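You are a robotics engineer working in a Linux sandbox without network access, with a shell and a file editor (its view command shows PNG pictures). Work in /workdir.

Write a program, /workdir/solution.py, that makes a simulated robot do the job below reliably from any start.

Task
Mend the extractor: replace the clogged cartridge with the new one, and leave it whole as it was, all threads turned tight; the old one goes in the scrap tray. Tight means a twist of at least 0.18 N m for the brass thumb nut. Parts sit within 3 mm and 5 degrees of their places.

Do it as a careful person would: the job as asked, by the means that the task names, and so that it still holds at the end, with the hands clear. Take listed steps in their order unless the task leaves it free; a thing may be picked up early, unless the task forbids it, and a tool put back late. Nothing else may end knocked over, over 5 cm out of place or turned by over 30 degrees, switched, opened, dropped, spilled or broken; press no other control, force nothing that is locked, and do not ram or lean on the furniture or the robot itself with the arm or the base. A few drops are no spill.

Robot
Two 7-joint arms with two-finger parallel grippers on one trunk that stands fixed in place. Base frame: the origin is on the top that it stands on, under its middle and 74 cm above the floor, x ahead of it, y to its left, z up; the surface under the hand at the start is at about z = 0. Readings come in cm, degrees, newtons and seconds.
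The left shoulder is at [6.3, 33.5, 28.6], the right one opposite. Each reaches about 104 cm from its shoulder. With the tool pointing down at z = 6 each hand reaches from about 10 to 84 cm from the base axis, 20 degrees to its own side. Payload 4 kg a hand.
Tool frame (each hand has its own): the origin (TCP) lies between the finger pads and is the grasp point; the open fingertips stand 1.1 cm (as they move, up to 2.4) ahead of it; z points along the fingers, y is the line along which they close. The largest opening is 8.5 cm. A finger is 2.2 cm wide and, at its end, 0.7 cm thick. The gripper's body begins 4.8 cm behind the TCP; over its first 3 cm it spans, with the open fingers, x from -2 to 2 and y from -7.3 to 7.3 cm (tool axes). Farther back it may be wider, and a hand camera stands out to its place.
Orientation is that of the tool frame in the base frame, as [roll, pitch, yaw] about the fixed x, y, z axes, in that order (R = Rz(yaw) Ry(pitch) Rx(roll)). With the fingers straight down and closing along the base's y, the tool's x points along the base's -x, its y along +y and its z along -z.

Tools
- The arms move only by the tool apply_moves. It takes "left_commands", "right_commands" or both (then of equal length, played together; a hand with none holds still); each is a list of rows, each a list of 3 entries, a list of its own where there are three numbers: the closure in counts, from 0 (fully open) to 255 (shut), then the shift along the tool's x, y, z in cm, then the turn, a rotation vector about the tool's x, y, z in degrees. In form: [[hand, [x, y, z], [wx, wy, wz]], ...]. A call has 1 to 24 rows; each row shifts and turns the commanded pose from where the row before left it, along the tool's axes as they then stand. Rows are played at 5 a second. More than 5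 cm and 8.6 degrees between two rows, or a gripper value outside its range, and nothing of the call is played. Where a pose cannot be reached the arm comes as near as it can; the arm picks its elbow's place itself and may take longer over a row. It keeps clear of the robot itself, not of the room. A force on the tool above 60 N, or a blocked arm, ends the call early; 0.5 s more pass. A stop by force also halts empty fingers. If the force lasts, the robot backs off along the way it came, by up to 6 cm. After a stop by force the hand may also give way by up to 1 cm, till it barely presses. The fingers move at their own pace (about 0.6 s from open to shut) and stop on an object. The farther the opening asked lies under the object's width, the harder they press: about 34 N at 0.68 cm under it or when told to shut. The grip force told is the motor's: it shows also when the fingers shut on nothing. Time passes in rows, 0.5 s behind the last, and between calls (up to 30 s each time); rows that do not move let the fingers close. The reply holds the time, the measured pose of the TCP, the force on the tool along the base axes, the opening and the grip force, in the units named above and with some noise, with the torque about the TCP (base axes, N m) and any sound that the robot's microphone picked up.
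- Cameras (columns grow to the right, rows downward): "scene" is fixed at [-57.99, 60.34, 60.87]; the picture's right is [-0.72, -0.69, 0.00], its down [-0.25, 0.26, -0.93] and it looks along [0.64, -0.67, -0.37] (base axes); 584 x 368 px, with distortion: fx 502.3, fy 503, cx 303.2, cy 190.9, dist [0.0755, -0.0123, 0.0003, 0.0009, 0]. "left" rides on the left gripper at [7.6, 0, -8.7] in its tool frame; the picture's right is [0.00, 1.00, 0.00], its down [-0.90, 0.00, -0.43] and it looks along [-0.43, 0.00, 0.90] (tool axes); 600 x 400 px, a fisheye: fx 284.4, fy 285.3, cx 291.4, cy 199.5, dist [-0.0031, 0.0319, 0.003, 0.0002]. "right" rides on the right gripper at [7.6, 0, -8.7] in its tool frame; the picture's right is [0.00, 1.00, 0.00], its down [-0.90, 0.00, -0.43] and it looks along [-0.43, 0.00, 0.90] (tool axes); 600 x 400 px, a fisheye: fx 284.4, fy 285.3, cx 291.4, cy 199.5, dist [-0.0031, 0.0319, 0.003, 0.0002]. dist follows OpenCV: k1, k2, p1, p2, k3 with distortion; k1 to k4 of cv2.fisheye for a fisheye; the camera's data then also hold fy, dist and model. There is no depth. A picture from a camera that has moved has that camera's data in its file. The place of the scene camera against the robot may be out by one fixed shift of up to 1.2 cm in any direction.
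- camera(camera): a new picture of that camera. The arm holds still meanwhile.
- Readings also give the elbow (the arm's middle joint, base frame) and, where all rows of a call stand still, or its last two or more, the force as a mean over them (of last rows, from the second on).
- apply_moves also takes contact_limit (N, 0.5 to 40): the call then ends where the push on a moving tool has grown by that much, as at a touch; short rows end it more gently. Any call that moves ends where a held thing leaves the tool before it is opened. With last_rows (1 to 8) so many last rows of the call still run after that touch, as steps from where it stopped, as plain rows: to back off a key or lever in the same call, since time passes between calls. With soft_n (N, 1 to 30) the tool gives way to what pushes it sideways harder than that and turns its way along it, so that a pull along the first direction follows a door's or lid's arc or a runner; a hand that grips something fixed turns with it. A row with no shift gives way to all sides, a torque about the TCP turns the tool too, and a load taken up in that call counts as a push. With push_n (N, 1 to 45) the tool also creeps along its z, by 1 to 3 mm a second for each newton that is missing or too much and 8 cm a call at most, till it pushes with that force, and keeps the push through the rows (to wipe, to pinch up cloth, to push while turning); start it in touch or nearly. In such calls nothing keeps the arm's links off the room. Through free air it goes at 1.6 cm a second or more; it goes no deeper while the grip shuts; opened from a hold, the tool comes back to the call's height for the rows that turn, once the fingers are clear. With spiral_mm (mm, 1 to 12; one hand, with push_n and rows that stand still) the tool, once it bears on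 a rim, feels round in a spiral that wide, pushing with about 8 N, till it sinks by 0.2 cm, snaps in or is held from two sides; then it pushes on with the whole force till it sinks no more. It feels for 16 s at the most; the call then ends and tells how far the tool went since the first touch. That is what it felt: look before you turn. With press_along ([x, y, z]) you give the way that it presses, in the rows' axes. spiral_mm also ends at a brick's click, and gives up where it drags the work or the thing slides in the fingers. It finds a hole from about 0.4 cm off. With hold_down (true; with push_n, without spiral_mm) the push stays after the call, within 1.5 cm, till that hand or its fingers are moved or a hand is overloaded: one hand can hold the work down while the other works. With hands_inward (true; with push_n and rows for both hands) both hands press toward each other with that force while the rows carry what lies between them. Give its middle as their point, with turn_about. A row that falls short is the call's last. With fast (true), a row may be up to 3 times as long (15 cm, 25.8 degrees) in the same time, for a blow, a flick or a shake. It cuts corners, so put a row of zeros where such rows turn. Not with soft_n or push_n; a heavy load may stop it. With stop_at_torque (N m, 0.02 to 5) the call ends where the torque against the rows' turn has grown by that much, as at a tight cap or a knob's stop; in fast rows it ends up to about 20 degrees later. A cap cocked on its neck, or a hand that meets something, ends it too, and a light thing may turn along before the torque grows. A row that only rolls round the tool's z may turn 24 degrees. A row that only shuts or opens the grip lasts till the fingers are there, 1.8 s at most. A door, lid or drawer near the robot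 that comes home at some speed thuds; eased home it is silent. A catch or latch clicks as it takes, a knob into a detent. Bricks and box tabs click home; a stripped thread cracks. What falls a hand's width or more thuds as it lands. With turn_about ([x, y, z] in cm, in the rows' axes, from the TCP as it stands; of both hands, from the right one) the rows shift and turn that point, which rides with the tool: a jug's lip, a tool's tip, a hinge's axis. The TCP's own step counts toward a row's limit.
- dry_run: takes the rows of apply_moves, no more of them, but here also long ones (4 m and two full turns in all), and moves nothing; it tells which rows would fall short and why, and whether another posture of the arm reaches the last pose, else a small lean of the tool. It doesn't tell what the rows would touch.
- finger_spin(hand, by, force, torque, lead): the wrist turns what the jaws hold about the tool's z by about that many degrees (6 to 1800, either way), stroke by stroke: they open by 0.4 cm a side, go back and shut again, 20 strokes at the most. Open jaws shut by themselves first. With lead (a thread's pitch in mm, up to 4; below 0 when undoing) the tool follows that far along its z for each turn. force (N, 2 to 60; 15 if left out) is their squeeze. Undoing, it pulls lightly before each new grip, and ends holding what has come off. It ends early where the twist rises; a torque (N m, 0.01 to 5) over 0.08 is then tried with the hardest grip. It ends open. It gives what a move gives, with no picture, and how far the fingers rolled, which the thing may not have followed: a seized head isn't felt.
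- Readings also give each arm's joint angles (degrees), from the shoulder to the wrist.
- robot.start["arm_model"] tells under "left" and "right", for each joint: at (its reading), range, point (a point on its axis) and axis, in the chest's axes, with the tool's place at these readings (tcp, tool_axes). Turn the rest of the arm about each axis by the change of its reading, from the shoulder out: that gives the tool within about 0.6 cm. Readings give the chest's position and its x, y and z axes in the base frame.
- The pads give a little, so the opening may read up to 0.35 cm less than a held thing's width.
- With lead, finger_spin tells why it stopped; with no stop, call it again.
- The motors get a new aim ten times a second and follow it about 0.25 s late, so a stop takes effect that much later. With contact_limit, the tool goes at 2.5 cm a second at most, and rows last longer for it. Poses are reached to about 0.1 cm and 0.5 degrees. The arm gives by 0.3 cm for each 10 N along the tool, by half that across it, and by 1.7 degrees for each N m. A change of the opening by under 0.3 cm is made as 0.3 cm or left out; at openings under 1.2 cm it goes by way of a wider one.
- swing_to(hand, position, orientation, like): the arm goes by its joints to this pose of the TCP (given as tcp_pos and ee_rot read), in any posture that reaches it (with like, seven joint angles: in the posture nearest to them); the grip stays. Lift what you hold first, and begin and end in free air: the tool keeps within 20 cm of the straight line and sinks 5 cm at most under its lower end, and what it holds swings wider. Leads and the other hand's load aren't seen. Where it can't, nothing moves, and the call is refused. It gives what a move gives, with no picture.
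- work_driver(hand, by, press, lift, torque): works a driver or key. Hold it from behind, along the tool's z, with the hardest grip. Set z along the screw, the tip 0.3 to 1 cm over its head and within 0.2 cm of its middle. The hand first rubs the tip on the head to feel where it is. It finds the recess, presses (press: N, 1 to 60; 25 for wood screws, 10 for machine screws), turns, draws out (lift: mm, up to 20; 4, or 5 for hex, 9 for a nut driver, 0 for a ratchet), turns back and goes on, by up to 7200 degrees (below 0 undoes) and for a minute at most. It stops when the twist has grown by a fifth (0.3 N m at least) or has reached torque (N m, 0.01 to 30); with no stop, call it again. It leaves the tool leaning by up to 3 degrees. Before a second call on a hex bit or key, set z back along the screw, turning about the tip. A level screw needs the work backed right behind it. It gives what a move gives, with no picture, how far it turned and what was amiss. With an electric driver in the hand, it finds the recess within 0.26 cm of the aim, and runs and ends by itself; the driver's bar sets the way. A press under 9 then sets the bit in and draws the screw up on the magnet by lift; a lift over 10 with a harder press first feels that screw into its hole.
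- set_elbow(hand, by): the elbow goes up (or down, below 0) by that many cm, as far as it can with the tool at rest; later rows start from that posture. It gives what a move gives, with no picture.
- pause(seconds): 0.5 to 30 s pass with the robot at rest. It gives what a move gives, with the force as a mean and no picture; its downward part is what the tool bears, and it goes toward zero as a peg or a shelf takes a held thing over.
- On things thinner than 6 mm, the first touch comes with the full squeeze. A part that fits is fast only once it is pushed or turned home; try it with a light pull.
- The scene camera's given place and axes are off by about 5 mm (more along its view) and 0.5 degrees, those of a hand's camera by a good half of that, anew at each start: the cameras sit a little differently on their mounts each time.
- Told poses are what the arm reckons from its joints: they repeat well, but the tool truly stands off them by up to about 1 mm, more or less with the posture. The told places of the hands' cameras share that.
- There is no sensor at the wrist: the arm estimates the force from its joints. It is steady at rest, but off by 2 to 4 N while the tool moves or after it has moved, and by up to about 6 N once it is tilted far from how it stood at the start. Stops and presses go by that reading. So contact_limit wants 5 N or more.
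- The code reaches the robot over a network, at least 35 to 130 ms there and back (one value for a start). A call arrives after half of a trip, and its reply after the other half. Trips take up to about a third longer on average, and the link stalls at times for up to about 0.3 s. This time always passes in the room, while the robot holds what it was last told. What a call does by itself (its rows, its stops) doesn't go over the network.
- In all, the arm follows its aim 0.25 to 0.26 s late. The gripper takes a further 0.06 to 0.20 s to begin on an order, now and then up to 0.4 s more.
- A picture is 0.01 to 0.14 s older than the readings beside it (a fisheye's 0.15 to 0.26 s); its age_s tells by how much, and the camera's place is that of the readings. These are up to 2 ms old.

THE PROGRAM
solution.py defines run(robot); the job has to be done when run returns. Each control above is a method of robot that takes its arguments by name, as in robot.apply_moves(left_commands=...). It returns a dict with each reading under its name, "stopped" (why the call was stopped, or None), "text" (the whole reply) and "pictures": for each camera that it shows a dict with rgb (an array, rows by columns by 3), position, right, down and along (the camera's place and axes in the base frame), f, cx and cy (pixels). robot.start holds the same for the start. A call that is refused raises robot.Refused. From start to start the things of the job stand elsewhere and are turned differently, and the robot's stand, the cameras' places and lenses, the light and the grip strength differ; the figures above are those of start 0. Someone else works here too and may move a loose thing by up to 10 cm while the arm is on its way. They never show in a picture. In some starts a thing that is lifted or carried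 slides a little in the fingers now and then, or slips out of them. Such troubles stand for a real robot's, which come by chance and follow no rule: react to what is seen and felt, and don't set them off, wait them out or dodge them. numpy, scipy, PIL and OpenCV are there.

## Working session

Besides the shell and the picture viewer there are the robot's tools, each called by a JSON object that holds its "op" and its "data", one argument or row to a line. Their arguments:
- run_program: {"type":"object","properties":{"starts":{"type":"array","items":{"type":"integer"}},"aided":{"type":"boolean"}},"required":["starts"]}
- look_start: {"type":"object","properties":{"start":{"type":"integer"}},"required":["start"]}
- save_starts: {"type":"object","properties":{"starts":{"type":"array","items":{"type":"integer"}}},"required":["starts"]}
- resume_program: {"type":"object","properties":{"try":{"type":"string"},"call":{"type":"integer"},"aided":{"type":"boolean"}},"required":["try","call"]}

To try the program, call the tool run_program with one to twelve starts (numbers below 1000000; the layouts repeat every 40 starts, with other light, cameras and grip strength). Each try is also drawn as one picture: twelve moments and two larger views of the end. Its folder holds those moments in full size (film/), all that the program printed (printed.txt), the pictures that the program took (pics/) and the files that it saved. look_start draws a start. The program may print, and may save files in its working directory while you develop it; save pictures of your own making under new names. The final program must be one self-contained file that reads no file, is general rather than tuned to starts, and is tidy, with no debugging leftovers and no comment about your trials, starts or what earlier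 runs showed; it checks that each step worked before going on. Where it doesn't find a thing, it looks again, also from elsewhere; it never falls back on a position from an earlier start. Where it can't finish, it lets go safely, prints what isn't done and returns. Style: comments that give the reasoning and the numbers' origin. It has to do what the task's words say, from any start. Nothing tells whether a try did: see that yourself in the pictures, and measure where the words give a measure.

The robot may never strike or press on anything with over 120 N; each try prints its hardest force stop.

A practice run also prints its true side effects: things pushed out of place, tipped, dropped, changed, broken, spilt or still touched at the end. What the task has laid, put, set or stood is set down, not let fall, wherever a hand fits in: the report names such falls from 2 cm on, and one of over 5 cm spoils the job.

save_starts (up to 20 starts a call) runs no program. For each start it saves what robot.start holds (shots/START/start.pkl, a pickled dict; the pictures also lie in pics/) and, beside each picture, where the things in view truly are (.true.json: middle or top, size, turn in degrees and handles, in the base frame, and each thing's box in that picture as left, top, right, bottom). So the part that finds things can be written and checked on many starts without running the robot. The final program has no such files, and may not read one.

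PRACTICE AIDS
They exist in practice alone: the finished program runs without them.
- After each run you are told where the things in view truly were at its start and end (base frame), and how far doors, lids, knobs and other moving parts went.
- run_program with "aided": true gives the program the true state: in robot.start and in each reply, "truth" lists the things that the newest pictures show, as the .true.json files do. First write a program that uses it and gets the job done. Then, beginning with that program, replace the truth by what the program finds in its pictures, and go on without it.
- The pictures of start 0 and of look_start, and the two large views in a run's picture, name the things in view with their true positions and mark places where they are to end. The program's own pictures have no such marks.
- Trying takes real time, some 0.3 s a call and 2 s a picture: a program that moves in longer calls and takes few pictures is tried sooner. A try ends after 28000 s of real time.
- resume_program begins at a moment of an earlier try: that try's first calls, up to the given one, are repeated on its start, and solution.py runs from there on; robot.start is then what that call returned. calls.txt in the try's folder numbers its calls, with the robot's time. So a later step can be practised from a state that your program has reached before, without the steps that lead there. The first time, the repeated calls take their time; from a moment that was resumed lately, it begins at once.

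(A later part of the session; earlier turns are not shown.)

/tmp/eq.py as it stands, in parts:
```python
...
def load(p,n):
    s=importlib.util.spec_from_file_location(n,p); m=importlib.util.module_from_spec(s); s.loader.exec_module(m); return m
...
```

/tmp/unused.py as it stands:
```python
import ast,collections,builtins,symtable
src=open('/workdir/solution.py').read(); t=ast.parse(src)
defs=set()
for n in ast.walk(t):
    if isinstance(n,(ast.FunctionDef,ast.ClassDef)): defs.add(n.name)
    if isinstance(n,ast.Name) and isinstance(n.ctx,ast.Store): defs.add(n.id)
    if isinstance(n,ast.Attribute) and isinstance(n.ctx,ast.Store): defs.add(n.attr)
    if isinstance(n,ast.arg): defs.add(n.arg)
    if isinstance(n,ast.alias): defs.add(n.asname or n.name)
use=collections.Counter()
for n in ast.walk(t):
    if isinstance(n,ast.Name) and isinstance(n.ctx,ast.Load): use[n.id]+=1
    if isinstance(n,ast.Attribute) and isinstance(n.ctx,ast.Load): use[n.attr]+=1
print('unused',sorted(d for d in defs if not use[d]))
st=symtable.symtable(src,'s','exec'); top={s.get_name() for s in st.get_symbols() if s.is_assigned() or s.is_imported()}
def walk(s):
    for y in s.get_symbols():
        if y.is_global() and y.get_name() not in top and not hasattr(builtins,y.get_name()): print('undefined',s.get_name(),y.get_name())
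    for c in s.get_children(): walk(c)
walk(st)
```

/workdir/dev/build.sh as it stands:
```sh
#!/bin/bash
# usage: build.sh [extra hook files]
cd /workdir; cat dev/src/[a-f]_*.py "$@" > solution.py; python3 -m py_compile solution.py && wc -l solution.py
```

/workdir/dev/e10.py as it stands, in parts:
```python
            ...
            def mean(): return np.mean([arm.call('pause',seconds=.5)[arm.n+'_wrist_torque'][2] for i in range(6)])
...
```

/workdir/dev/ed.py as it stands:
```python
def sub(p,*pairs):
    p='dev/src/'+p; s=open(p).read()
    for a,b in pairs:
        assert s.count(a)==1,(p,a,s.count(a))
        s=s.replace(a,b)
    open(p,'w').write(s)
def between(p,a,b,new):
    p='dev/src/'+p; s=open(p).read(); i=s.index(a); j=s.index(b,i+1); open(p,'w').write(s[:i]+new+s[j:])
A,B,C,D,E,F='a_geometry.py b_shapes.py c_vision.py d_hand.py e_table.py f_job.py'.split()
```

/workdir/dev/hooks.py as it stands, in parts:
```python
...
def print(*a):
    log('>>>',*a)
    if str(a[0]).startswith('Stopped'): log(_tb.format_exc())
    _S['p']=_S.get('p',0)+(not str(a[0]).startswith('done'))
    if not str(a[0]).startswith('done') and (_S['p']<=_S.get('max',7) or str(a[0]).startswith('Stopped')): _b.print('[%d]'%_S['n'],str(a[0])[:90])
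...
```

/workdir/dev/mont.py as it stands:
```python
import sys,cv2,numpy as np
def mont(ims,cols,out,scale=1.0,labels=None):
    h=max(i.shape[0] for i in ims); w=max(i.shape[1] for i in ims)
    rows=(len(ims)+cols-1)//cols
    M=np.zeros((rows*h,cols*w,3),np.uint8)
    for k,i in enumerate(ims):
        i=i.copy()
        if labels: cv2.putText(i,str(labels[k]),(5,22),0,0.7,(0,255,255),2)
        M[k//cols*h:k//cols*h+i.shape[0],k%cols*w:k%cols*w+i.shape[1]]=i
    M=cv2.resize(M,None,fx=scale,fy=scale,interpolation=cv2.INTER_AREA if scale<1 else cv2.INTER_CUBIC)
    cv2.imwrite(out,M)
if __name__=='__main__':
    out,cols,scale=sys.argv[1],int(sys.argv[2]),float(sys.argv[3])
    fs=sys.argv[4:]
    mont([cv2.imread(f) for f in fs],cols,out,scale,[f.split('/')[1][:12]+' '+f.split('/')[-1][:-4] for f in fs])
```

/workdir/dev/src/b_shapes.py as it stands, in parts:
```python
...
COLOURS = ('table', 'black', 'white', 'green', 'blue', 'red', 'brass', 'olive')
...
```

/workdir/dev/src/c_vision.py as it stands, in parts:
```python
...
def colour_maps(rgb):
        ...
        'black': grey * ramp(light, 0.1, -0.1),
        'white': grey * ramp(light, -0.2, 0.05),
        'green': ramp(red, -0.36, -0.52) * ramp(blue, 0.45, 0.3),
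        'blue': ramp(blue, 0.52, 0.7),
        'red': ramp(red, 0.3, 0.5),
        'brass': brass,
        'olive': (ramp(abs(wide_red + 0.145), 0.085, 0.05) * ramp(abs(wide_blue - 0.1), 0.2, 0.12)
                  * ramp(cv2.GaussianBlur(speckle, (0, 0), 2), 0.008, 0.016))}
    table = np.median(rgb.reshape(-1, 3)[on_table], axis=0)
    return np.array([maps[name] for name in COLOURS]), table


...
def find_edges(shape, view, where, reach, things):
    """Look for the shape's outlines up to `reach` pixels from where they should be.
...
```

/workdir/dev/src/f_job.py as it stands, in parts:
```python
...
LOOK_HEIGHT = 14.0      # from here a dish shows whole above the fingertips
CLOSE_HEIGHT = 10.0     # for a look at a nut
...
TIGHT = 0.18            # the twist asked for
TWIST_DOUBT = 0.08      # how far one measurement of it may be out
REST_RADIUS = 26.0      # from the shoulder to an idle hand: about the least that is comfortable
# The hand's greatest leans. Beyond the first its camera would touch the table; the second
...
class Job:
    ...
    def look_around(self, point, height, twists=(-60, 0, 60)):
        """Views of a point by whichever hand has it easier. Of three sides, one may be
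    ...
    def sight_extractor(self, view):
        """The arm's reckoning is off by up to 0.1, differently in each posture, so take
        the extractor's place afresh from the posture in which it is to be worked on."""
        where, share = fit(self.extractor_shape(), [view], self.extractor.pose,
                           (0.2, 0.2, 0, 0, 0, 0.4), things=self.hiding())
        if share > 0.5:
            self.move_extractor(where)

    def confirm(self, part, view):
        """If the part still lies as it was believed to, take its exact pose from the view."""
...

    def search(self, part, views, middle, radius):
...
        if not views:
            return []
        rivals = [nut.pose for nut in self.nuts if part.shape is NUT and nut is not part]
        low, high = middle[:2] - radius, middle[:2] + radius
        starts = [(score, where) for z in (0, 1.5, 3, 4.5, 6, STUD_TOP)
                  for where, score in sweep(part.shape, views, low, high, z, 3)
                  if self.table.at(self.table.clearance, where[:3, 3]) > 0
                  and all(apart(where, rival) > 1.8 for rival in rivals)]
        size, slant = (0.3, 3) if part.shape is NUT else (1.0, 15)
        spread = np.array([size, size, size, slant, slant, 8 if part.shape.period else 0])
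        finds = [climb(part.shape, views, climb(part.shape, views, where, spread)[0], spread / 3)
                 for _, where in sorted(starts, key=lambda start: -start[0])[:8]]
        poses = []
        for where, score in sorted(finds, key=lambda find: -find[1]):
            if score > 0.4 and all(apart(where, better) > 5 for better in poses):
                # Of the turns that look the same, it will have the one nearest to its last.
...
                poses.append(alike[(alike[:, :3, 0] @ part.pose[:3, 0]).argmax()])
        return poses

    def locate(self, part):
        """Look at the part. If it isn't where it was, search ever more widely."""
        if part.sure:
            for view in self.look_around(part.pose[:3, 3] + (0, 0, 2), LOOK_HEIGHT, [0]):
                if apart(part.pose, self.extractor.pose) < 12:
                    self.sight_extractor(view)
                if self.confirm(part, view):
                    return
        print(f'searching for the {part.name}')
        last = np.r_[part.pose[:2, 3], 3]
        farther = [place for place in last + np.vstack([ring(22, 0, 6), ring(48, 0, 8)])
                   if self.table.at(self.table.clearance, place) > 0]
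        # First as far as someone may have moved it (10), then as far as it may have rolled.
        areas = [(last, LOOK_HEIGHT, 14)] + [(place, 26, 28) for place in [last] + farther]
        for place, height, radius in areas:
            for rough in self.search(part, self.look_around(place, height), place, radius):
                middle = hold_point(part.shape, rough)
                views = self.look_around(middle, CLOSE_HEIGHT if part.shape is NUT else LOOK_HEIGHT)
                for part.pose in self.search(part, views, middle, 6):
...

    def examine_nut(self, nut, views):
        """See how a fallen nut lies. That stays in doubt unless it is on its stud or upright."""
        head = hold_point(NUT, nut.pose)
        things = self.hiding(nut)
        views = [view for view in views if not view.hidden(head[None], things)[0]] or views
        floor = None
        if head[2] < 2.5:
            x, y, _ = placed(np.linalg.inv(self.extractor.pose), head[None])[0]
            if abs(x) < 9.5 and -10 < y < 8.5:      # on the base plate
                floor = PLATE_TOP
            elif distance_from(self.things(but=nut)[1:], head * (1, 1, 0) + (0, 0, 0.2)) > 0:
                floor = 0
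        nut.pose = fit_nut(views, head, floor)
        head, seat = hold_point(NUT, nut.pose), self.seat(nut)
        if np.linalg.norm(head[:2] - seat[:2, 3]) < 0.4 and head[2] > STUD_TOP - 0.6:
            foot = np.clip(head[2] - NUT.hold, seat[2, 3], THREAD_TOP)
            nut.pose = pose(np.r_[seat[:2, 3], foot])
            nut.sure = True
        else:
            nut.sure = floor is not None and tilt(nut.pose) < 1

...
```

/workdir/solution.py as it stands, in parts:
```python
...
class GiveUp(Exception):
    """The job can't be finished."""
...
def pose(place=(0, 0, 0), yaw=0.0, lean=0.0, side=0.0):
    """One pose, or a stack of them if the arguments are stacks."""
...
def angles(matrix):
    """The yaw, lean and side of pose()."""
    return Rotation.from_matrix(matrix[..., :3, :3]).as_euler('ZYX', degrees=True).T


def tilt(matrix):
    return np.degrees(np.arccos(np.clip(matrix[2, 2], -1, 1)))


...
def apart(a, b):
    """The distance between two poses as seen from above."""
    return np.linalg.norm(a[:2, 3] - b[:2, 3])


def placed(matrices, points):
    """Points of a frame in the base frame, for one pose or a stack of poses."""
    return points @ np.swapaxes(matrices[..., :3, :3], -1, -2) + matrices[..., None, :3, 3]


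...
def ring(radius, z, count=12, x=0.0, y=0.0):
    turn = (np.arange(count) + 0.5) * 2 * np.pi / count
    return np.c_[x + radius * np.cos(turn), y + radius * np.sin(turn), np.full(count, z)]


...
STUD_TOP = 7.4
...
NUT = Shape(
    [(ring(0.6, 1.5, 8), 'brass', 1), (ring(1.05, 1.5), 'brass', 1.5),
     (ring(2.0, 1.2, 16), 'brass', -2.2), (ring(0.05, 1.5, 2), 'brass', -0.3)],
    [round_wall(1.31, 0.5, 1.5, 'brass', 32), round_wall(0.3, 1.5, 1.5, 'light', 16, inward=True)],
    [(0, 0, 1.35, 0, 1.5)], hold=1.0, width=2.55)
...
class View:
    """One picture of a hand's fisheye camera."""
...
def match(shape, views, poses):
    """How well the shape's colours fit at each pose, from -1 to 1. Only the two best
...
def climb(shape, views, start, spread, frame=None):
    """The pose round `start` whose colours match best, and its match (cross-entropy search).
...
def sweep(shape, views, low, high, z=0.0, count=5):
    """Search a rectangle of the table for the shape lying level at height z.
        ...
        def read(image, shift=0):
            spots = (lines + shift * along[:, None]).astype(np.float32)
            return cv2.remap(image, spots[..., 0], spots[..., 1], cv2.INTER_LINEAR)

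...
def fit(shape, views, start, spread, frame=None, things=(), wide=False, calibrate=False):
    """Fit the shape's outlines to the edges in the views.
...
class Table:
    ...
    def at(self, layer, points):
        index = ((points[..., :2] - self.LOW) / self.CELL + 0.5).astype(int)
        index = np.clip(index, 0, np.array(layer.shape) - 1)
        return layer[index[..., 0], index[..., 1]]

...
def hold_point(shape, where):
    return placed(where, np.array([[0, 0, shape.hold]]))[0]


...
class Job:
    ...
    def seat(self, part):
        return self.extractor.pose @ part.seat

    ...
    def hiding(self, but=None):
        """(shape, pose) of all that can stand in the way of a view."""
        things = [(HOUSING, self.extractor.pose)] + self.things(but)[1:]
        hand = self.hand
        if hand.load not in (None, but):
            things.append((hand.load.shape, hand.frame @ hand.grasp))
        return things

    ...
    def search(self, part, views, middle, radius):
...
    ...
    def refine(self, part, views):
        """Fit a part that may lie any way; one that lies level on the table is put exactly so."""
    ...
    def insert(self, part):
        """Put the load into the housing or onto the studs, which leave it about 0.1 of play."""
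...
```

View /tmp/m.png

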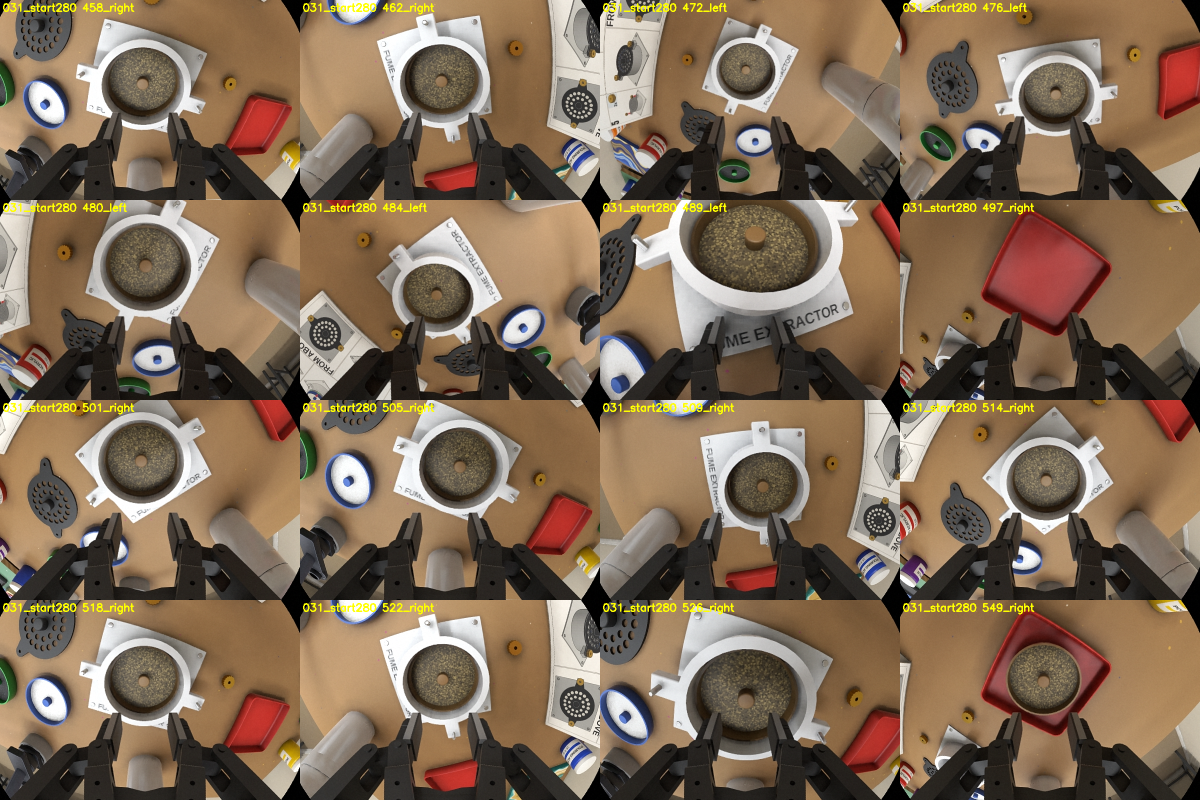

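```bash
cd /workdir && cat > dev/replay.py <<'EOF'
import sys,glob,json,os,cv2,numpy as np,types
sys.path.insert(0,'/workdir')
import solution as S
np.set_printoptions(precision=2,suppress=True,linewidth=200)
def sh(T): return np.r_[T[:3,3],S.angles(T)]
class H:
    def __init__(s): s.opening=4.2; s.mount=np.eye(4); s.load=None
def view(run,n,hand):
    f=glob.glob(f'{run}/pics/{n:03d}_*.png')[0]; p=json.load(open(f[:-4]+'.json')); p['rgb']=cv2.imread(f)[...,::-1]; return S.View(p,hand)
def job(E):
    j=S.Job.__new__(S.Job); oh=S.Hand; S.Hand=lambda r,n:H(); j.__init__(None); S.Hand=oh
    j.hand=j.hands[1]; j.extractor.pose=E
    for k,t in enumerate(j.loose): t.pose=S.pose((200+30*k,0,0))
    j.table=types.SimpleNamespace(clearance=None,at=lambda l,p:1)
    return j
EOF
ls runs/031_start28031/pics/*.png | xargs -n1 basename | sed 's/.png//' | sort -n | head -16 | tr '\n' ' '; awk '$1>=420 && $1<=440' runs/031_start28031/calls.txt | head -0
cat > /tmp/r.py <<'EOF'
import sys; sys.path.insert(0,'/workdir/dev')
from replay import *
run='runs/031_start28031'; j=job(S.pose((30,-25,0),-90)); h=j.hand
ns=sorted(int(os.path.basename(f).split('_')[0]) for f in glob.glob(run+'/pics/*_right.png'))
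cal=[n for n in ns if 33<n<58][:4]; print(cal)
E,q=S.fit(S.WHOLE_EXTRACTOR,[view(run,n,h) for n in cal],j.extractor.pose,(1,1,0,0,0,3),wide=True,calibrate=True,things=[(S.HOUSING,j.extractor.pose)]); print(sh(E),q,sh(h.mount)); j.extractor.pose=E
p=j.old
for A,B in (((442,446,450),(454,458,462)),((501,505,509),(514,518,522))):
    p.pose=S.pose((30,-25,3)); last=np.array([30,-25,3.])
    R=j.search(p,[view(run,n,h) for n in A],last,14); print('rough',[sh(r) for r in R])
    V=[view(run,n,h) for n in B]
    R=j.search(p,V,S.hold_point(p.shape,R[0]),6); print('close',[(sh(r),S.match(p.shape,V,r[None])) for r in R], 'true score',S.match(p.shape,V,j.seat(p)[None]))
    p.pose=R[0]; print(S.fit(p.shape,V,p.pose,(0.6,0.6,0.6,8,8,0),things=j.hiding(p),wide=True)[1]); j.refine(p,V); print('refined',sh(p.pose))
    W,q=S.fit(p.shape,V,j.seat(p),(0.6,0.6,0.6,8,8,0),things=j.hiding(p),wide=True); print('from seat',sh(W),q)
EOF
python3 /tmp/r.py
```

```text
000_left 000_right 000_scene 007_left 013_right 017_left 021_left 027_right 031_right 039_right 044_right 049_right 054_right 058_right 063_right 197_right [39, 44, 49, 54]
[ 29.89 -24.96   0.   -90.24   0.     0.  ] 0.9848484848484849 [ 0.08  0.31  0.37  0.23  0.24 -0.26]
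rough [array([ 30.29, -25.37,   0.09,  -0.36,   3.13,  -8.2 ])]
close [(array([ 25.77, -25.44,  -1.44, -15.67, -59.06,  18.09]), array([0.86]))] true score [0.52]
0.11864406779661017
refined [ 25.67 -25.46  -1.59 -17.56 -61.44  25.  ]
from seat [ 29.84 -24.93   0.41 -90.24   0.19   0.08] 0.8793103448275862
rough [array([ 30.77, -25.11,   1.36,   0.33, -11.4 ,  -3.24])]
close [(array([ 26.45, -24.17,  -0.63,  35.29, -52.19, -42.16]), array([0.9]))] true score [0.56]
0.4909090909090909
refined [ 26.85 -26.17  -1.89  55.41 -60.2  -67.28]
from seat [ 29.85 -24.91   0.42 -90.24   0.     0.34] 0.8865546218487395
```

```bash
cd /workdir && cat > /tmp/e.py <<'EOF'
exec(open('dev/ed.py').read())
between(F,"    def search(self, part, views, middle, radius):","    def examine_nut(",'''    def search(self, part, views, middle, radius):
        """The likely poses of the part round a place, best first, at any height and tilt."""
        if not views:
            return []
        rivals = [nut.pose for nut in self.nuts if part.shape is NUT and nut is not part]
        low, high = middle[:2] - radius, middle[:2] + radius
        level = [(where, score) for z in (0, 1.5, 3, 4.5, 6, STUD_TOP)
                 for where, score in sweep(part.shape, views, low, high, z, 3)
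                 if self.table.at(self.table.clearance, where[:3, 3]) > 0
                 and all(apart(where, rival) > 1.8 for rival in rivals)]
        level = sorted(level, key=lambda find: -find[1])[:8]
        size, slant = (0.3, 3) if part.shape is NUT else (1.0, 15)
        spread = np.array([size, size, size, slant, slant, 8 if part.shape.period else 0])
        tilted = [climb(part.shape, views, climb(part.shape, views, where, spread)[0], spread / 3)
                  for where, _ in level]
        poses = []
        for where, score in sorted(level + tilted, key=lambda find: -find[1]):
            if score > 0.4:
                # Of the turns that look the same, it will have the one nearest to its last.
                alike = where @ pose(yaw=np.arange(0, 360, part.shape.period or 2))
                poses.append(alike[(alike[:, :3, 0] @ part.pose[:3, 0]).argmax()])
        return poses

    def locate(self, part):
        """Look at the part. If it isn't where it was, search ever more widely."""
        if part.sure:
            for view in self.look_around(part.pose[:3, 3] + (0, 0, 2), LOOK_HEIGHT, [0]):
                if apart(part.pose, self.extractor.pose) < 12:
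                    self.sight_extractor(view)
                if self.confirm(part, view):
                    return
        print(f'searching for the {part.name}')
        last = np.r_[part.pose[:2, 3], 3]
        farther = [place for place in last + np.vstack([ring(22, 0, 6), ring(48, 0, 8)])
                   if self.table.at(self.table.clearance, place) > 0]
        # First as far as someone may have moved it (10), then as far as it may have rolled.
        areas = [(last, LOOK_HEIGHT, 14)] + [(place, 26, 28) for place in [last] + farther]
        for place, height, radius in areas:
            rough = self.search(part, self.look_around(place, height), place, radius)
            while rough:
                middle = hold_point(part.shape, rough[0])
                rough = [where for where in rough if apart(where, rough[0]) > 5]
                views = self.look_around(middle, CLOSE_HEIGHT if part.shape is NUT else LOOK_HEIGHT)
                poses = self.search(part, views, middle, 6)
                if poses and part.shape is NUT:
                    return self.examine_nut(part, views, poses[0])
                if poses and self.refine(part, views, poses):
                    return
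        raise GiveUp(f'the {part.name} is not to be found')

    def refine(self, part, views, poses):
        """Colours tell little of height and tilt, so the outlines decide among the poses;
        returns whether they fit any. A part that lies level on the table is put exactly so."""
        turn = 4 if part.shape.period else 0
        things = self.hiding(part)
        fits = [fit(part.shape, views, where, (0.6, 0.6, 0.6, 8, 8, turn), things=things, wide=True)
                for where in poses]
        fits = [(where, share) for where, share in fits
                if share > 0.5 and placed(where, part.shape.hull)[:, 2].min() > -0.5]
        if not fits:
            return False
        part.pose, _ = max(fits, key=lambda result: result[1])
        if tilt(part.pose) < 2 and part.pose[2, 3] < 0.2:
            level = pose(part.pose[:3, 3] * (1, 1, 0), angles(part.pose)[0])
            part.pose, _ = fit(part.shape, views, level, (0.5, 0.5, 0, 0, 0, turn), things=things)
        part.sure = True
        return True

''')
sub(F,("    def examine_nut(self, nut, views):","    def examine_nut(self, nut, views, rough):"),
("""        head = hold_point(NUT, nut.pose)
        things = self.hiding(nut)
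""","""        head = hold_point(NUT, rough)
        things = self.hiding(nut)
"""),
("""TWIST_DOUBT = 0.08      # how far one measurement of it may be out
""","""TWIST_DOUBT = 0.17      # one measurement of it is high by 0.03 and scatters by 0.07; twice that
"""))
EOF
python3 /tmp/e.py && sed -i 's/^TWIST_DOUBT = 0.17 .*/TWIST_DOUBT = 0.17      # of one measurement of it: a bias of 0.03 and twice its scatter of 0.07/' dev/src/f_job.py && bash dev/build.sh && python3 /tmp/unused.py && awk 'length>100' solution.py
cat > /tmp/r2.py <<'EOF'
import sys,re,pickle,time,importlib.util; sys.path.insert(0,'/workdir/dev')
from replay import *
from multiprocessing import Pool
s=importlib.util.spec_from_file_location('o','/tmp/solution_031.py')
NAME={'OLD_CARTRIDGE':('old','clogged'),'NEW_CARTRIDGE':('new','new'),'PREFILTER':('prefilter','prefilter'),'GRILLE':('grille','grille'),'TRAY':('tray','tray')}
cases=[]
for f in sorted(glob.glob('runs/02[2-9]_start*/log.txt')):
    run=os.path.dirname(f); grp=[]; last=[]; prev=''
    for l in open(f):
        m=re.match(r'  (\d+) LOOK',l)
        if m: grp.append(int(m[1]))
        if l.startswith('    climb') and ' search' in l and grp: last=grp[-3:]; grp=[]
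        m=re.match(r'    fit (\w+) refine \[(.*?)\] share (\S+)',l)
        if m and not (prev.startswith('    fit') and ' refine' in prev): cases.append((run,m[1],last,np.array(m[2].split(),float),float(m[3])))
        prev=l
def one(c):
    run,shape,ns,old,oq=c
    if not os.path.exists(run+'/views.pkl'): return None
    V={v['n']:v for v in pickle.load(open(run+'/views.pkl','rb'))}
    ns=[n for n in ns if V[n]['hand']==V[ns[-1]]['hand']]; r=V[ns[-1]]
    j=job(r['poses']['extractor']); j.hand.mount=r['mount']
    for t in j.loose: t.pose=r['poses'][t.name]
    p=getattr(j,NAME[shape][0]); top=max(x[4] for x in p.shape.solids)/2
    tr=[t for n in ns for t in V[n]['truth'] if NAME[shape][1] in t['name'] and 'centre' in t]
    if not tr: return None
    try: views=[view(run,n,j.hand) for n in ns]
    except Exception: return None
    middle=S.placed(r['frame'],np.array([[0,0,-14.]]))[0]
    t0=time.process_time(); P=j.search(p,views,middle,6); t1=time.process_time(); ok=bool(P) and j.refine(p,views,P); t2=time.process_time()
    def err(T): return np.linalg.norm(S.placed(T,np.array([[0,0,top]]))[0]-tr[-1]['centre']),abs(S.tilt(T)-tr[-1]['tilt'])
    q=S.fit(p.shape,views,p.pose,(.1,.1,.1,1,1,0),things=j.hiding(p))[1]
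    return (run[5:],shape,ns,tr[-1]['centre'][2],tr[-1]['tilt'],err(S.pose(old[:3],*old[3:])),oq,ok,err(p.pose),q,t1-t0,t2-t1)
if __name__=='__main__':
    R=[r for r in Pool(os.cpu_count()).map(one,cases) if r]
    print(len(cases),len(R),'time',np.mean([r[-2:] for r in R],0),'min share',sorted(round(r[9],2) for r in R)[:8])
    print('old bad',sum(r[5][0]>0.35 or r[5][1]>3 for r in R),'new bad',sum(r[8][0]>0.35 or r[8][1]>3 or not r[7] for r in R),'tilted',sum(r[4]>4 for r in R))
    for r in R:
        if max(r[5][0],r[8][0])>0.35 or max(r[5][1],r[8][1])>3 or not r[7]: print(*r[:5],'old %.2f %.0f q%.2f'%(*r[5],r[6]),'new',r[7],'%.2f %.0f q%.2f'%(*r[8],r[9]))
EOF
OMP_NUM_THREADS=1 OPENBLAS_NUM_THREADS=1 timeout 560 python3 /tmp/r2.py 2>&1 | tail -30
```

```text
1825 solution.py
unused ['_', '__init__', 'run']
98 5 time [1.27 0.24] min share [0.0, 0.0, 0.0, 0.0, np.float64(0.1)]
old bad 0 new bad 5 tilted 2
027_start13 GRILLE [383, 387, 391] 1.2 0 old 0.17 0 q1.00 new False 6.53 0 q0.00
027_start13 PREFILTER [431, 435, 439] 4.1 0 old 0.11 0 q0.95 new False 1.91 0 q0.00
027_start30 PREFILTER [710, 714, 718] 1.9 8 old 0.10 0 q0.91 new False 3.19 8 q0.10
027_start8 GRILLE [421, 425, 429] 2.1 8 old 0.07 0 q0.97 new False 3.40 8 q0.00
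027_start8 NEW_CARTRIDGE [743, 747, 751] 1.5 0 old 0.14 0 q0.94 new False 23.69 3 q0.00
```

```bash
cd /workdir && sed -n 1,25p dev/vt.py; nproc
```

```text
# offline helpers
import sys,glob,json,pickle,time,os; sys.path.insert(0,'dev')
exec(''.join(open(f).read() for f in sorted(glob.glob('dev/src/[abc]_*.py'))))
from mont import mont
np.set_printoptions(suppress=True,precision=2,linewidth=200)
class H:
    def __init__(s,opening=8.5): s.opening=opening; s.mount=np.eye(4)
def pic(f):
    c=json.load(open(f[:-4]+'.json')); c['rgb']=cv2.imread(f)[:,:,::-1].copy(); return c
def V(f,hand,opening=None):
    if opening is not None: hand.opening=opening
    return View(pic(f),hand)
def show(T): return np.r_[T[:3,3],angles(T)]
def overlay(view,items,things=(),scale=2,reach=3):
    im=view.rgb[:,:,::-1].astype(np.uint8).copy(); 
    im=cv2.resize(im,None,fx=scale,fy=scale,interpolation=cv2.INTER_CUBIC)
    cs,_=cv2.findContours(view.clear.astype(np.uint8),cv2.RETR_LIST,cv2.CHAIN_APPROX_NONE)
    cv2.drawContours(im,[c*scale for c in cs],-1,(255,255,0),1)
    for shape,T in items:
        if not shape.walls:
            for p in view.project(placed(T,shape.points)): cv2.circle(im,tuple(((p+.5)*scale).astype(int).tolist()),1,(255,0,255),-1)
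            continue
        loc,px,ac,ok=find_edges(shape,view,T,reach,things); pr=view.project(placed(T,loc))
        for p,q,a,o in zip(pr,px,ac,ok):
            d=((q-p)*a).sum(); P=tuple(((p+.5)*scale).astype(int).tolist())
2
```

```bash
cd /workdir && python3 - <<'EOF'
s=open('/tmp/r2.py').read()
s=s.replace("""    try: views=[view(run,n,j.hand) for n in ns]
    except Exception: return None
""","""    files=sorted(int(os.path.basename(f).split('_')[0]) for f in glob.glob(run+'/pics/*.png')); files=[n for n in files if n]
    if len(files)!=len(V): return None
    num=dict(zip(sorted(V),files)); views=[view(run,num[n],j.hand) for n in ns]
""")
open('/tmp/r2.py','w').write(s)
EOF
OMP_NUM_THREADS=1 OPENBLAS_NUM_THREADS=1 timeout 560 python3 /tmp/r2.py 2>&1 | tail -30
```

```text
98 98 time [1.34 6.37] min share [np.float64(0.18), np.float64(0.67), np.float64(0.68), np.float64(0.7), np.float64(0.72), np.float64(0.75), np.float64(0.76), np.float64(0.79)]
old bad 6 new bad 2 tilted 41
027_start13 OLD_CARTRIDGE [502, 506, 510] 7.5 15 old 9.57 45 q0.32 new True 0.13 0 q0.97
027_start13 OLD_CARTRIDGE [555, 559, 563] 7.5 15 old 10.85 45 q0.40 new True 0.14 0 q0.94
027_start13 OLD_CARTRIDGE [590, 594, 598] 7.5 15 old 9.12 58 q0.24 new False 10.86 45 q0.18
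027_start24 OLD_CARTRIDGE [585, 589, 593] 3.6 22 old 4.58 44 q0.14 new True 0.23 1 q0.75
027_start6 OLD_CARTRIDGE [705, 709, 713] 1.9 0 old 0.21 4 q0.66 new True 0.22 5 q0.67
027_start8 OLD_CARTRIDGE [565, 569, 573] 7.2 0 old 8.97 65 q0.31 new True 0.12 1 q0.95
```

```bash
cd /workdir && cat > /tmp/r3.py <<'EOF'
import sys,pickle; sys.path.insert(0,'/workdir/dev')
from replay import *
from mont import mont
h=H(); ims=[]
def add(v):
    o=(v.votes[S.COLOURS.index('olive')]+1)*127
    ims.append(v.rgb[:300,130:470,::-1].astype(np.uint8)); ims.append(np.dstack([o]*3).astype(np.uint8)[:300,130:470])
for n in (454,458,462): add(view('runs/031_start28031',n,h))
run='runs/027_start13'; V=sorted(v['n'] for v in pickle.load(open(run+'/views.pkl','rb')))
files=[n for n in sorted(int(os.path.basename(f).split('_')[0]) for f in glob.glob(run+'/pics/*.png')) if n]; num=dict(zip(V,files))
for n in (590,594,598): add(view(run,num[n],h))
mont(ims,6,'/tmp/m.png',0.6)
EOF
python3 /tmp/r3.py
```

```text
(no output)
```

View /tmp/m.png

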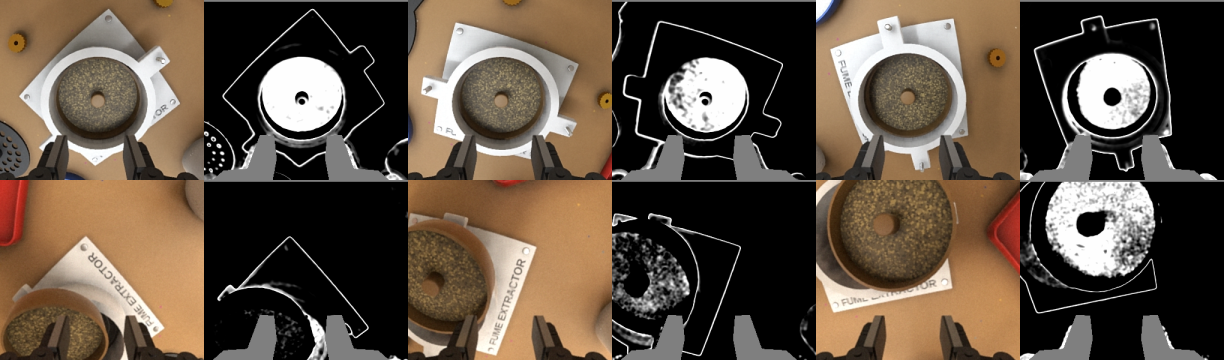

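```bash
cd /workdir && cat > /tmp/r4.py <<'EOF'
import sys,re,pickle,time; sys.path.insert(0,'/workdir/dev')
from replay import *
from multiprocessing import Pool
cases=[]
for f in sorted(glob.glob('runs/02[2-9]_start*/log.txt')):
    run=os.path.dirname(f); grp=[]
    for l in open(f):
        m=re.match(r'  (\d+) LOOK',l)
        if m: grp.append(int(m[1]))
        if l.startswith('    climb') and ' search' in l and grp:
            if 'OLD_CART' in l: cases.append((run,grp[-3:]))
            grp=[]
cm=S.colour_maps
def variant(k):
    def f(rgb):
        m,t=cm(rgb); m=m.astype(np.float32); i=S.COLOURS.index('olive')
        if k>=1: m[i]=cv2.morphologyEx(cv2.medianBlur(m[i],5),cv2.MORPH_OPEN,np.ones((7,7)))
        return m,t
    S.colour_maps=f
def one(c):
    run,ns=c
    if run.endswith('28031'):
        j=job(S.pose((29.89,-24.96,0),-90.24)); j.hand.mount=S.pose((0.08,0.31,0.37),0.23,0.24,-0.26); num={n:n for n in ns}; true=np.array([29.87,-24.94,1.9]); tt=0; middle=np.array([30,-25,3.]); j.old.pose=S.pose(middle)
    else:
        V={v['n']:v for v in pickle.load(open(run+'/views.pkl','rb'))}
        ns=[n for n in ns if V[n]['hand']==V[ns[-1]]['hand']]; r=V[ns[-1]]
        j=job(r['poses']['extractor']); j.hand.mount=r['mount']
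        for t in j.loose: t.pose=r['poses'][t.name]
        tr=[t for n in ns for t in V[n]['truth'] if 'clogged' in t['name'] and 'centre' in t]
        if not tr: return None
        true,tt=np.array(tr[-1]['centre']),tr[-1]['tilt']
        files=[n for n in sorted(int(os.path.basename(f).split('_')[0]) for f in glob.glob(run+'/pics/*.png')) if n]; num=dict(zip(sorted(V),files))
        middle=S.placed(r['frame'],np.array([[0,0,-14.]]))[0]
    p=j.old; out=[]; p0=p.pose
    err=lambda T: np.linalg.norm(S.placed(T,np.array([[0,0,1.5]]))[0]-true)
    for k in (0,1):
        variant(k); views=[view(run,num[n],j.hand) for n in ns]; p.pose=p0
        P=j.search(p,views,middle,14); P2=[w for w in P if S.tilt(w)<40]
        ok=bool(P) and j.refine(p,views,P)
        out+=[err(P[0]) if P else -1,S.tilt(P[0]) if P else -1,err(P2[0]) if P2 else -1,S.match(p.shape,views,P2[0][None])[0] if P2 else -1,err(p.pose) if ok else -1]
    return (run[5:],ns[0],true[2],tt,np.linalg.norm(middle-true),*out)
if __name__=='__main__':
    cases+=[('runs/031_start28031',g) for g in ((442,446,450),(454,458,462),(501,505,509),(514,518,522))]
    R=[r for r in Pool(2).map(one,cases,1) if r]
    for r in R: print('%-14s %4d z%.1f t%2d aim%4.1f | %4.1f t%2d %4.1f s%.2f ref %5.2f | %4.1f t%2d %4.1f s%.2f ref %5.2f'%r)
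EOF
OMP_NUM_THREADS=1 OPENBLAS_NUM_THREADS=1 timeout 570 python3 /tmp/r4.py 2>&1 | tail -60
```

```text
025_start19    1544 z4.2 t30 aim 6.1 |  0.5 t22  0.5 s0.62 ref  0.13 |  0.3 t29  0.3 s0.62 ref  0.13
025_start19    1557 z4.2 t30 aim 5.9 |  1.1 t27  1.1 s0.79 ref  0.15 |  6.4 t85  0.3 s0.77 ref  0.14
025_start39     776 z2.0 t 0 aim 1.1 |  0.6 t 7  0.6 s0.98 ref  0.20 |  1.4 t10  1.4 s0.98 ref  0.19
025_start39     788 z2.0 t 0 aim 0.3 |  0.5 t 9  0.5 s0.97 ref  0.20 |  0.8 t 7  0.8 s0.97 ref  0.20
025_start6     1308 z3.2 t12 aim 2.0 |  0.9 t21  0.9 s0.98 ref  0.07 |  1.7 t 0  1.7 s1.00 ref  0.07
025_start6     1320 z3.2 t12 aim 1.4 |  1.1 t 4  1.1 s0.99 ref  0.06 |  0.3 t 0  0.3 s1.00 ref  0.06
027_start13     489 z7.5 t15 aim 4.7 |  1.2 t 3  1.2 s0.91 ref  0.10 |  1.0 t 2  1.0 s0.96 ref  0.11
027_start13     502 z7.5 t15 aim 0.6 |  9.0 t61  1.4 s0.87 ref  0.13 |  0.4 t11  0.4 s0.98 ref  0.13
027_start13     541 z7.5 t15 aim 7.5 |  5.7 t72  0.7 s0.56 ref  0.06 |  4.9 t70  1.0 s0.56 ref  0.04
027_start13     555 z7.5 t15 aim 0.3 | 10.8 t62  1.4 s0.90 ref  0.14 |  0.5 t13  0.5 s0.97 ref  0.13
027_start13     578 z7.5 t15 aim 8.2 |  8.6 t71  2.4 s0.49 ref  0.05 |  2.6 t 7  2.6 s0.45 ref  0.07
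027_start13     590 z7.5 t15 aim10.1 |  1.1 t19  1.1 s0.55 ref  0.11 | 10.2 t70  1.0 s0.49 ref  0.07
027_start13     612 z7.5 t15 aim 6.0 |  0.7 t12  0.7 s0.96 ref  0.10 |  1.2 t 6  1.2 s0.98 ref  0.10
027_start13     626 z7.5 t15 aim 0.3 |  0.7 t10  0.7 s0.96 ref  0.13 |  0.6 t14  0.6 s0.98 ref  0.13
027_start19     584 z1.9 t 4 aim 7.5 |  1.5 t15  1.5 s0.91 ref  0.23 |  1.5 t17  1.5 s0.91 ref  0.23
027_start19     596 z1.9 t 4 aim 0.4 |  0.8 t 5  0.8 s0.97 ref  0.22 |  0.7 t 0  0.7 s0.98 ref  0.22
027_start24     528 z1.9 t 0 aim 1.1 |  1.0 t 7  1.0 s0.94 ref  0.12 |  0.9 t 3  0.9 s0.95 ref  0.12
027_start24     540 z1.9 t 0 aim 1.9 |  1.6 t 7  1.6 s0.94 ref  0.16 |  1.1 t 3  1.1 s0.96 ref  0.15
027_start24     573 z3.6 t22 aim 1.3 |  5.1 t61  0.6 s0.84 ref  0.24 |  4.9 t61  0.4 s0.83 ref  0.23
027_start24     585 z3.6 t22 aim 6.2 |  2.5 t 5  2.5 s0.59 ref  0.23 |  5.2 t68  2.0 s0.58 ref  0.23
027_start24     603 z3.6 t22 aim 2.8 |  0.3 t13  0.3 s0.85 ref  0.21 |  0.7 t11  0.7 s0.83 ref  0.14
027_start24     615 z3.6 t22 aim 0.7 |  1.1 t14  1.1 s0.88 ref  0.23 |  0.9 t 7  0.9 s0.88 ref  0.23
027_start30     519 z4.9 t41 aim 3.0 |  1.1 t63  1.6 s0.71 ref  0.11 |  1.1 t63  1.6 s0.71 ref  0.11
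027_start30     532 z4.9 t41 aim 1.5 |  1.0 t35  1.0 s0.89 ref  0.14 |  0.8 t36  0.8 s0.88 ref  0.13
027_start37     478 z4.1 t 7 aim 1.3 |  0.8 t 4  0.8 s0.98 ref  0.16 |  0.8 t 5  0.8 s1.00 ref  0.16
027_start37     491 z4.1 t 7 aim 0.7 |  1.1 t 7  1.1 s0.99 ref  0.16 |  0.8 t 4  0.8 s1.00 ref  0.16
027_start39     634 z2.7 t12 aim 0.8 |  0.9 t 9  0.9 s0.99 ref  0.25 |  0.9 t16  0.9 s0.99 ref  0.26
027_start39     646 z2.7 t12 aim 0.9 |  0.7 t 8  0.7 s0.98 ref  0.25 |  0.7 t 5  0.7 s0.97 ref  0.25
027_start6      639 z3.3 t17 aim 0.8 |  1.4 t 9  1.4 s0.99 ref  0.07 |  0.4 t 0  0.4 s1.00 ref  0.08
027_start6      651 z3.3 t17 aim 0.7 |  0.7 t14  0.7 s0.99 ref  0.08 |  0.3 t 0  0.3 s1.00 ref  0.06
027_start6      693 z1.9 t 0 aim 1.0 |  0.9 t 6  0.9 s0.97 ref  2.53 |  0.5 t 7  0.5 s0.98 ref  0.10
027_start6      705 z1.9 t 0 aim 0.4 |  0.9 t 5  0.9 s0.96 ref  0.22 |  0.5 t 3  0.5 s0.98 ref  0.22
027_start6     1794 z1.9 t 0 aim 1.1 |  1.0 t 4  1.0 s1.00 ref  0.09 |  0.4 t 0  0.4 s0.99 ref  0.09
027_start6     1806 z1.9 t 0 aim 0.4 |  0.8 t 5  0.8 s1.00 ref  0.10 |  0.7 t 5  0.7 s1.00 ref  2.44
027_start8      552 z7.2 t 0 aim 4.2 |  1.8 t 5  1.8 s0.92 ref  0.11 |  1.0 t 8  1.0 s0.92 ref  0.12
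027_start8      565 z7.2 t 0 aim 1.2 |  9.6 t59  2.0 s0.93 ref  0.12 |  1.5 t 1  1.5 s0.96 ref  0.12
027_start8      603 z7.2 t 0 aim 6.9 |  6.8 t67  1.1 s0.78 ref  0.11 |  6.3 t66  0.8 s0.78 ref  0.11
027_start8      615 z7.2 t 0 aim 7.1 |  1.1 t17  1.1 s0.88 ref  0.15 |  1.0 t14  1.0 s0.87 ref  0.15
031_start28031  442 z1.9 t 0 aim 1.1 |  0.7 t 0  0.7 s0.91 ref  0.04 |  0.8 t 6  0.8 s0.93 ref  0.04
031_start28031  454 z1.9 t 0 aim 1.1 |  0.7 t 4  0.7 s0.91 ref  0.03 |  1.0 t 5  1.0 s0.94 ref  0.03
031_start28031  501 z1.9 t 0 aim 1.1 |  1.2 t12  1.2 s0.96 ref  0.04 |  1.1 t12  1.1 s0.97 ref  0.03
031_start28031  514 z1.9 t 0 aim 1.1 |  5.2 t61  0.7 s0.90 ref  0.04 |  6.1 t63  0.6 s0.92 ref  0.04
```

```bash
cd /workdir && cat > /tmp/e.py <<'EOF'
exec(open('dev/ed.py').read())
sub(F,("""            if score > 0.4:
""","""            if score > 0.4 and tilt(where) < 45:    # nothing here is tall enough to prop it higher
"""))
sub(C,("""    return np.array([maps[name] for name in COLOURS]), table
""","""    return np.array([maps[name] for name in COLOURS]), table
"""),
("""    table = np.median(rgb.reshape(-1, 3)[on_table], axis=0)
""","""    # Where brown meets white, the blend passes for olive in lines up to 5 pixels wide.
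    maps['olive'] = cv2.morphologyEx(cv2.medianBlur(maps['olive'], 5), cv2.MORPH_OPEN,
                                     np.ones((7, 7)))
    table = np.median(rgb.reshape(-1, 3)[on_table], axis=0)
"""))
EOF
python3 /tmp/e.py && bash dev/build.sh && cat > /tmp/r5.py <<'EOF'
import sys,re,pickle,time; sys.path.insert(0,'/workdir/dev')
from replay import *
run='runs/027_start6'; V={v['n']:v for v in pickle.load(open(run+'/views.pkl','rb'))}
files=[n for n in sorted(int(os.path.basename(f).split('_')[0]) for f in glob.glob(run+'/pics/*.png')) if n]; num=dict(zip(sorted(V),files)); K=sorted(V)
for n0 in (693,705,1806):
    ns=K[K.index(n0):][:3]; r=V[ns[-1]]; j=job(r['poses']['extractor']); j.hand.mount=r['mount']
    for t in j.loose: t.pose=r['poses'][t.name]
    p=j.old; views=[view(run,num[n],j.hand) for n in ns]; print(n0,[t['centre'] for t in r['truth'] if 'clogged' in t['name']],'tray',sh(j.tray.pose)[:4])
    middle=S.placed(r['frame'],np.array([[0,0,-14.]]))[0]; F=[]
    for w in j.search(p,views,middle,14):
        W,q=S.fit(p.shape,views,w,(0.6,0.6,0.6,8,8,0),things=j.hiding(p),wide=True)
        n=sum(len(S.find_edges(p.shape,v,W,3,j.hiding(p))[0]) for v in views)
        F.append((q,n,S.match(p.shape,views,W[None])[0],sh(W)))
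    for f in sorted(F,key=lambda f:-f[0])[:5]: print('  share %.2f n %d match %.2f'%f[:3],f[3])
EOF
python3 /tmp/r5.py
```

```text
1828 solution.py
693 [[18.1, -14.6, 1.9]] tray [ 18.53 -14.84   0.    26.8 ]
  share 0.73 n 186 match 0.95 [ 18.03 -14.65   0.47 -69.96  -0.54  -0.01]
  share 0.70 n 264 match 0.57 [ 18.1  -14.96   2.87 -69.84  11.65   1.59]
  share 0.70 n 264 match 0.57 [ 18.09 -14.96   2.88 -69.84  11.66   1.58]
  share 0.66 n 186 match 0.96 [ 18.06 -14.67   0.47 -70.01   0.87  -1.04]
  share 0.55 n 165 match 0.97 [ 18.09 -14.75   0.45 -70.35   5.49  -0.49]
705 [[18.1, -14.6, 1.9]] tray [ 18.53 -14.84   0.    26.8 ]
  share 0.66 n 178 match 0.97 [ 18.1  -14.71   0.42 -70.03   4.41  -0.88]
  share 0.65 n 165 match 0.92 [ 18.11 -14.81   0.45 -70.31   6.86   0.17]
  share 0.64 n 166 match 0.92 [ 18.11 -14.81   0.45 -70.21   6.96   0.23]
  share 0.64 n 164 match 0.92 [ 18.11 -14.82   0.45 -70.39   7.09   0.2 ]
  share 0.64 n 164 match 0.92 [ 18.11 -14.82   0.45 -70.31   7.05   0.21]
1806 [[18.1, -14.6, 1.9]] tray [ 18.53 -14.84   0.    26.8 ]
  share 0.68 n 257 match 0.55 [ 18.13 -14.97   2.78   0.23   2.32  11.31]
  share 0.67 n 183 match 0.99 [ 18.05 -14.67   0.44  -0.04   0.01   1.29]
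  share 0.65 n 178 match 0.98 [ 18.09 -14.71   0.43   0.11   2.3    3.67]
  share 0.65 n 179 match 0.98 [ 18.09 -14.71   0.42   0.07   2.31   3.69]
  share 0.64 n 163 match 0.96 [ 18.11 -14.81   0.46  -0.11   2.49   6.24]
```

```bash
cd /workdir && cat > /tmp/e.py <<'EOF'
exec(open('dev/ed.py').read())
sub(F,("""        fits = [(where, share) for where, share in fits
                if share > 0.5 and placed(where, part.shape.hull)[:, 2].min() > -0.5]
""","""        # A rim may be taken for the edge of a bed, which the colours do tell.
        fits = [(where, share + match(part.shape, views, where[None])[0] / 2)
                for where, share in fits
                if share > 0.5 and placed(where, part.shape.hull)[:, 2].min() > -0.5]
"""))
EOF
python3 /tmp/e.py && bash dev/build.sh && awk 'length>100' solution.py; OMP_NUM_THREADS=1 OPENBLAS_NUM_THREADS=1 timeout 570 python3 /tmp/r2.py 2>&1 | tail -12
```

```text
1830 solution.py
98 98 time [1.37 6.02] min share [np.float64(0.66), np.float64(0.68), np.float64(0.7), np.float64(0.71), np.float64(0.72), np.float64(0.76), np.float64(0.79), np.float64(0.8)]
old bad 6 new bad 1 tilted 41
027_start13 OLD_CARTRIDGE [502, 506, 510] 7.5 15 old 9.57 45 q0.32 new True 0.13 0 q0.98
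027_start13 OLD_CARTRIDGE [555, 559, 563] 7.5 15 old 10.85 45 q0.40 new True 0.13 0 q0.95
027_start13 OLD_CARTRIDGE [590, 594, 598] 7.5 15 old 9.12 58 q0.24 new True 0.07 0 q0.80
027_start24 OLD_CARTRIDGE [585, 589, 593] 3.6 22 old 4.58 44 q0.14 new True 0.23 1 q0.71
027_start6 OLD_CARTRIDGE [705, 709, 713] 1.9 0 old 0.21 4 q0.66 new True 0.22 4 q0.66
027_start8 OLD_CARTRIDGE [565, 569, 573] 7.2 0 old 8.97 65 q0.31 new True 0.12 1 q0.95
```

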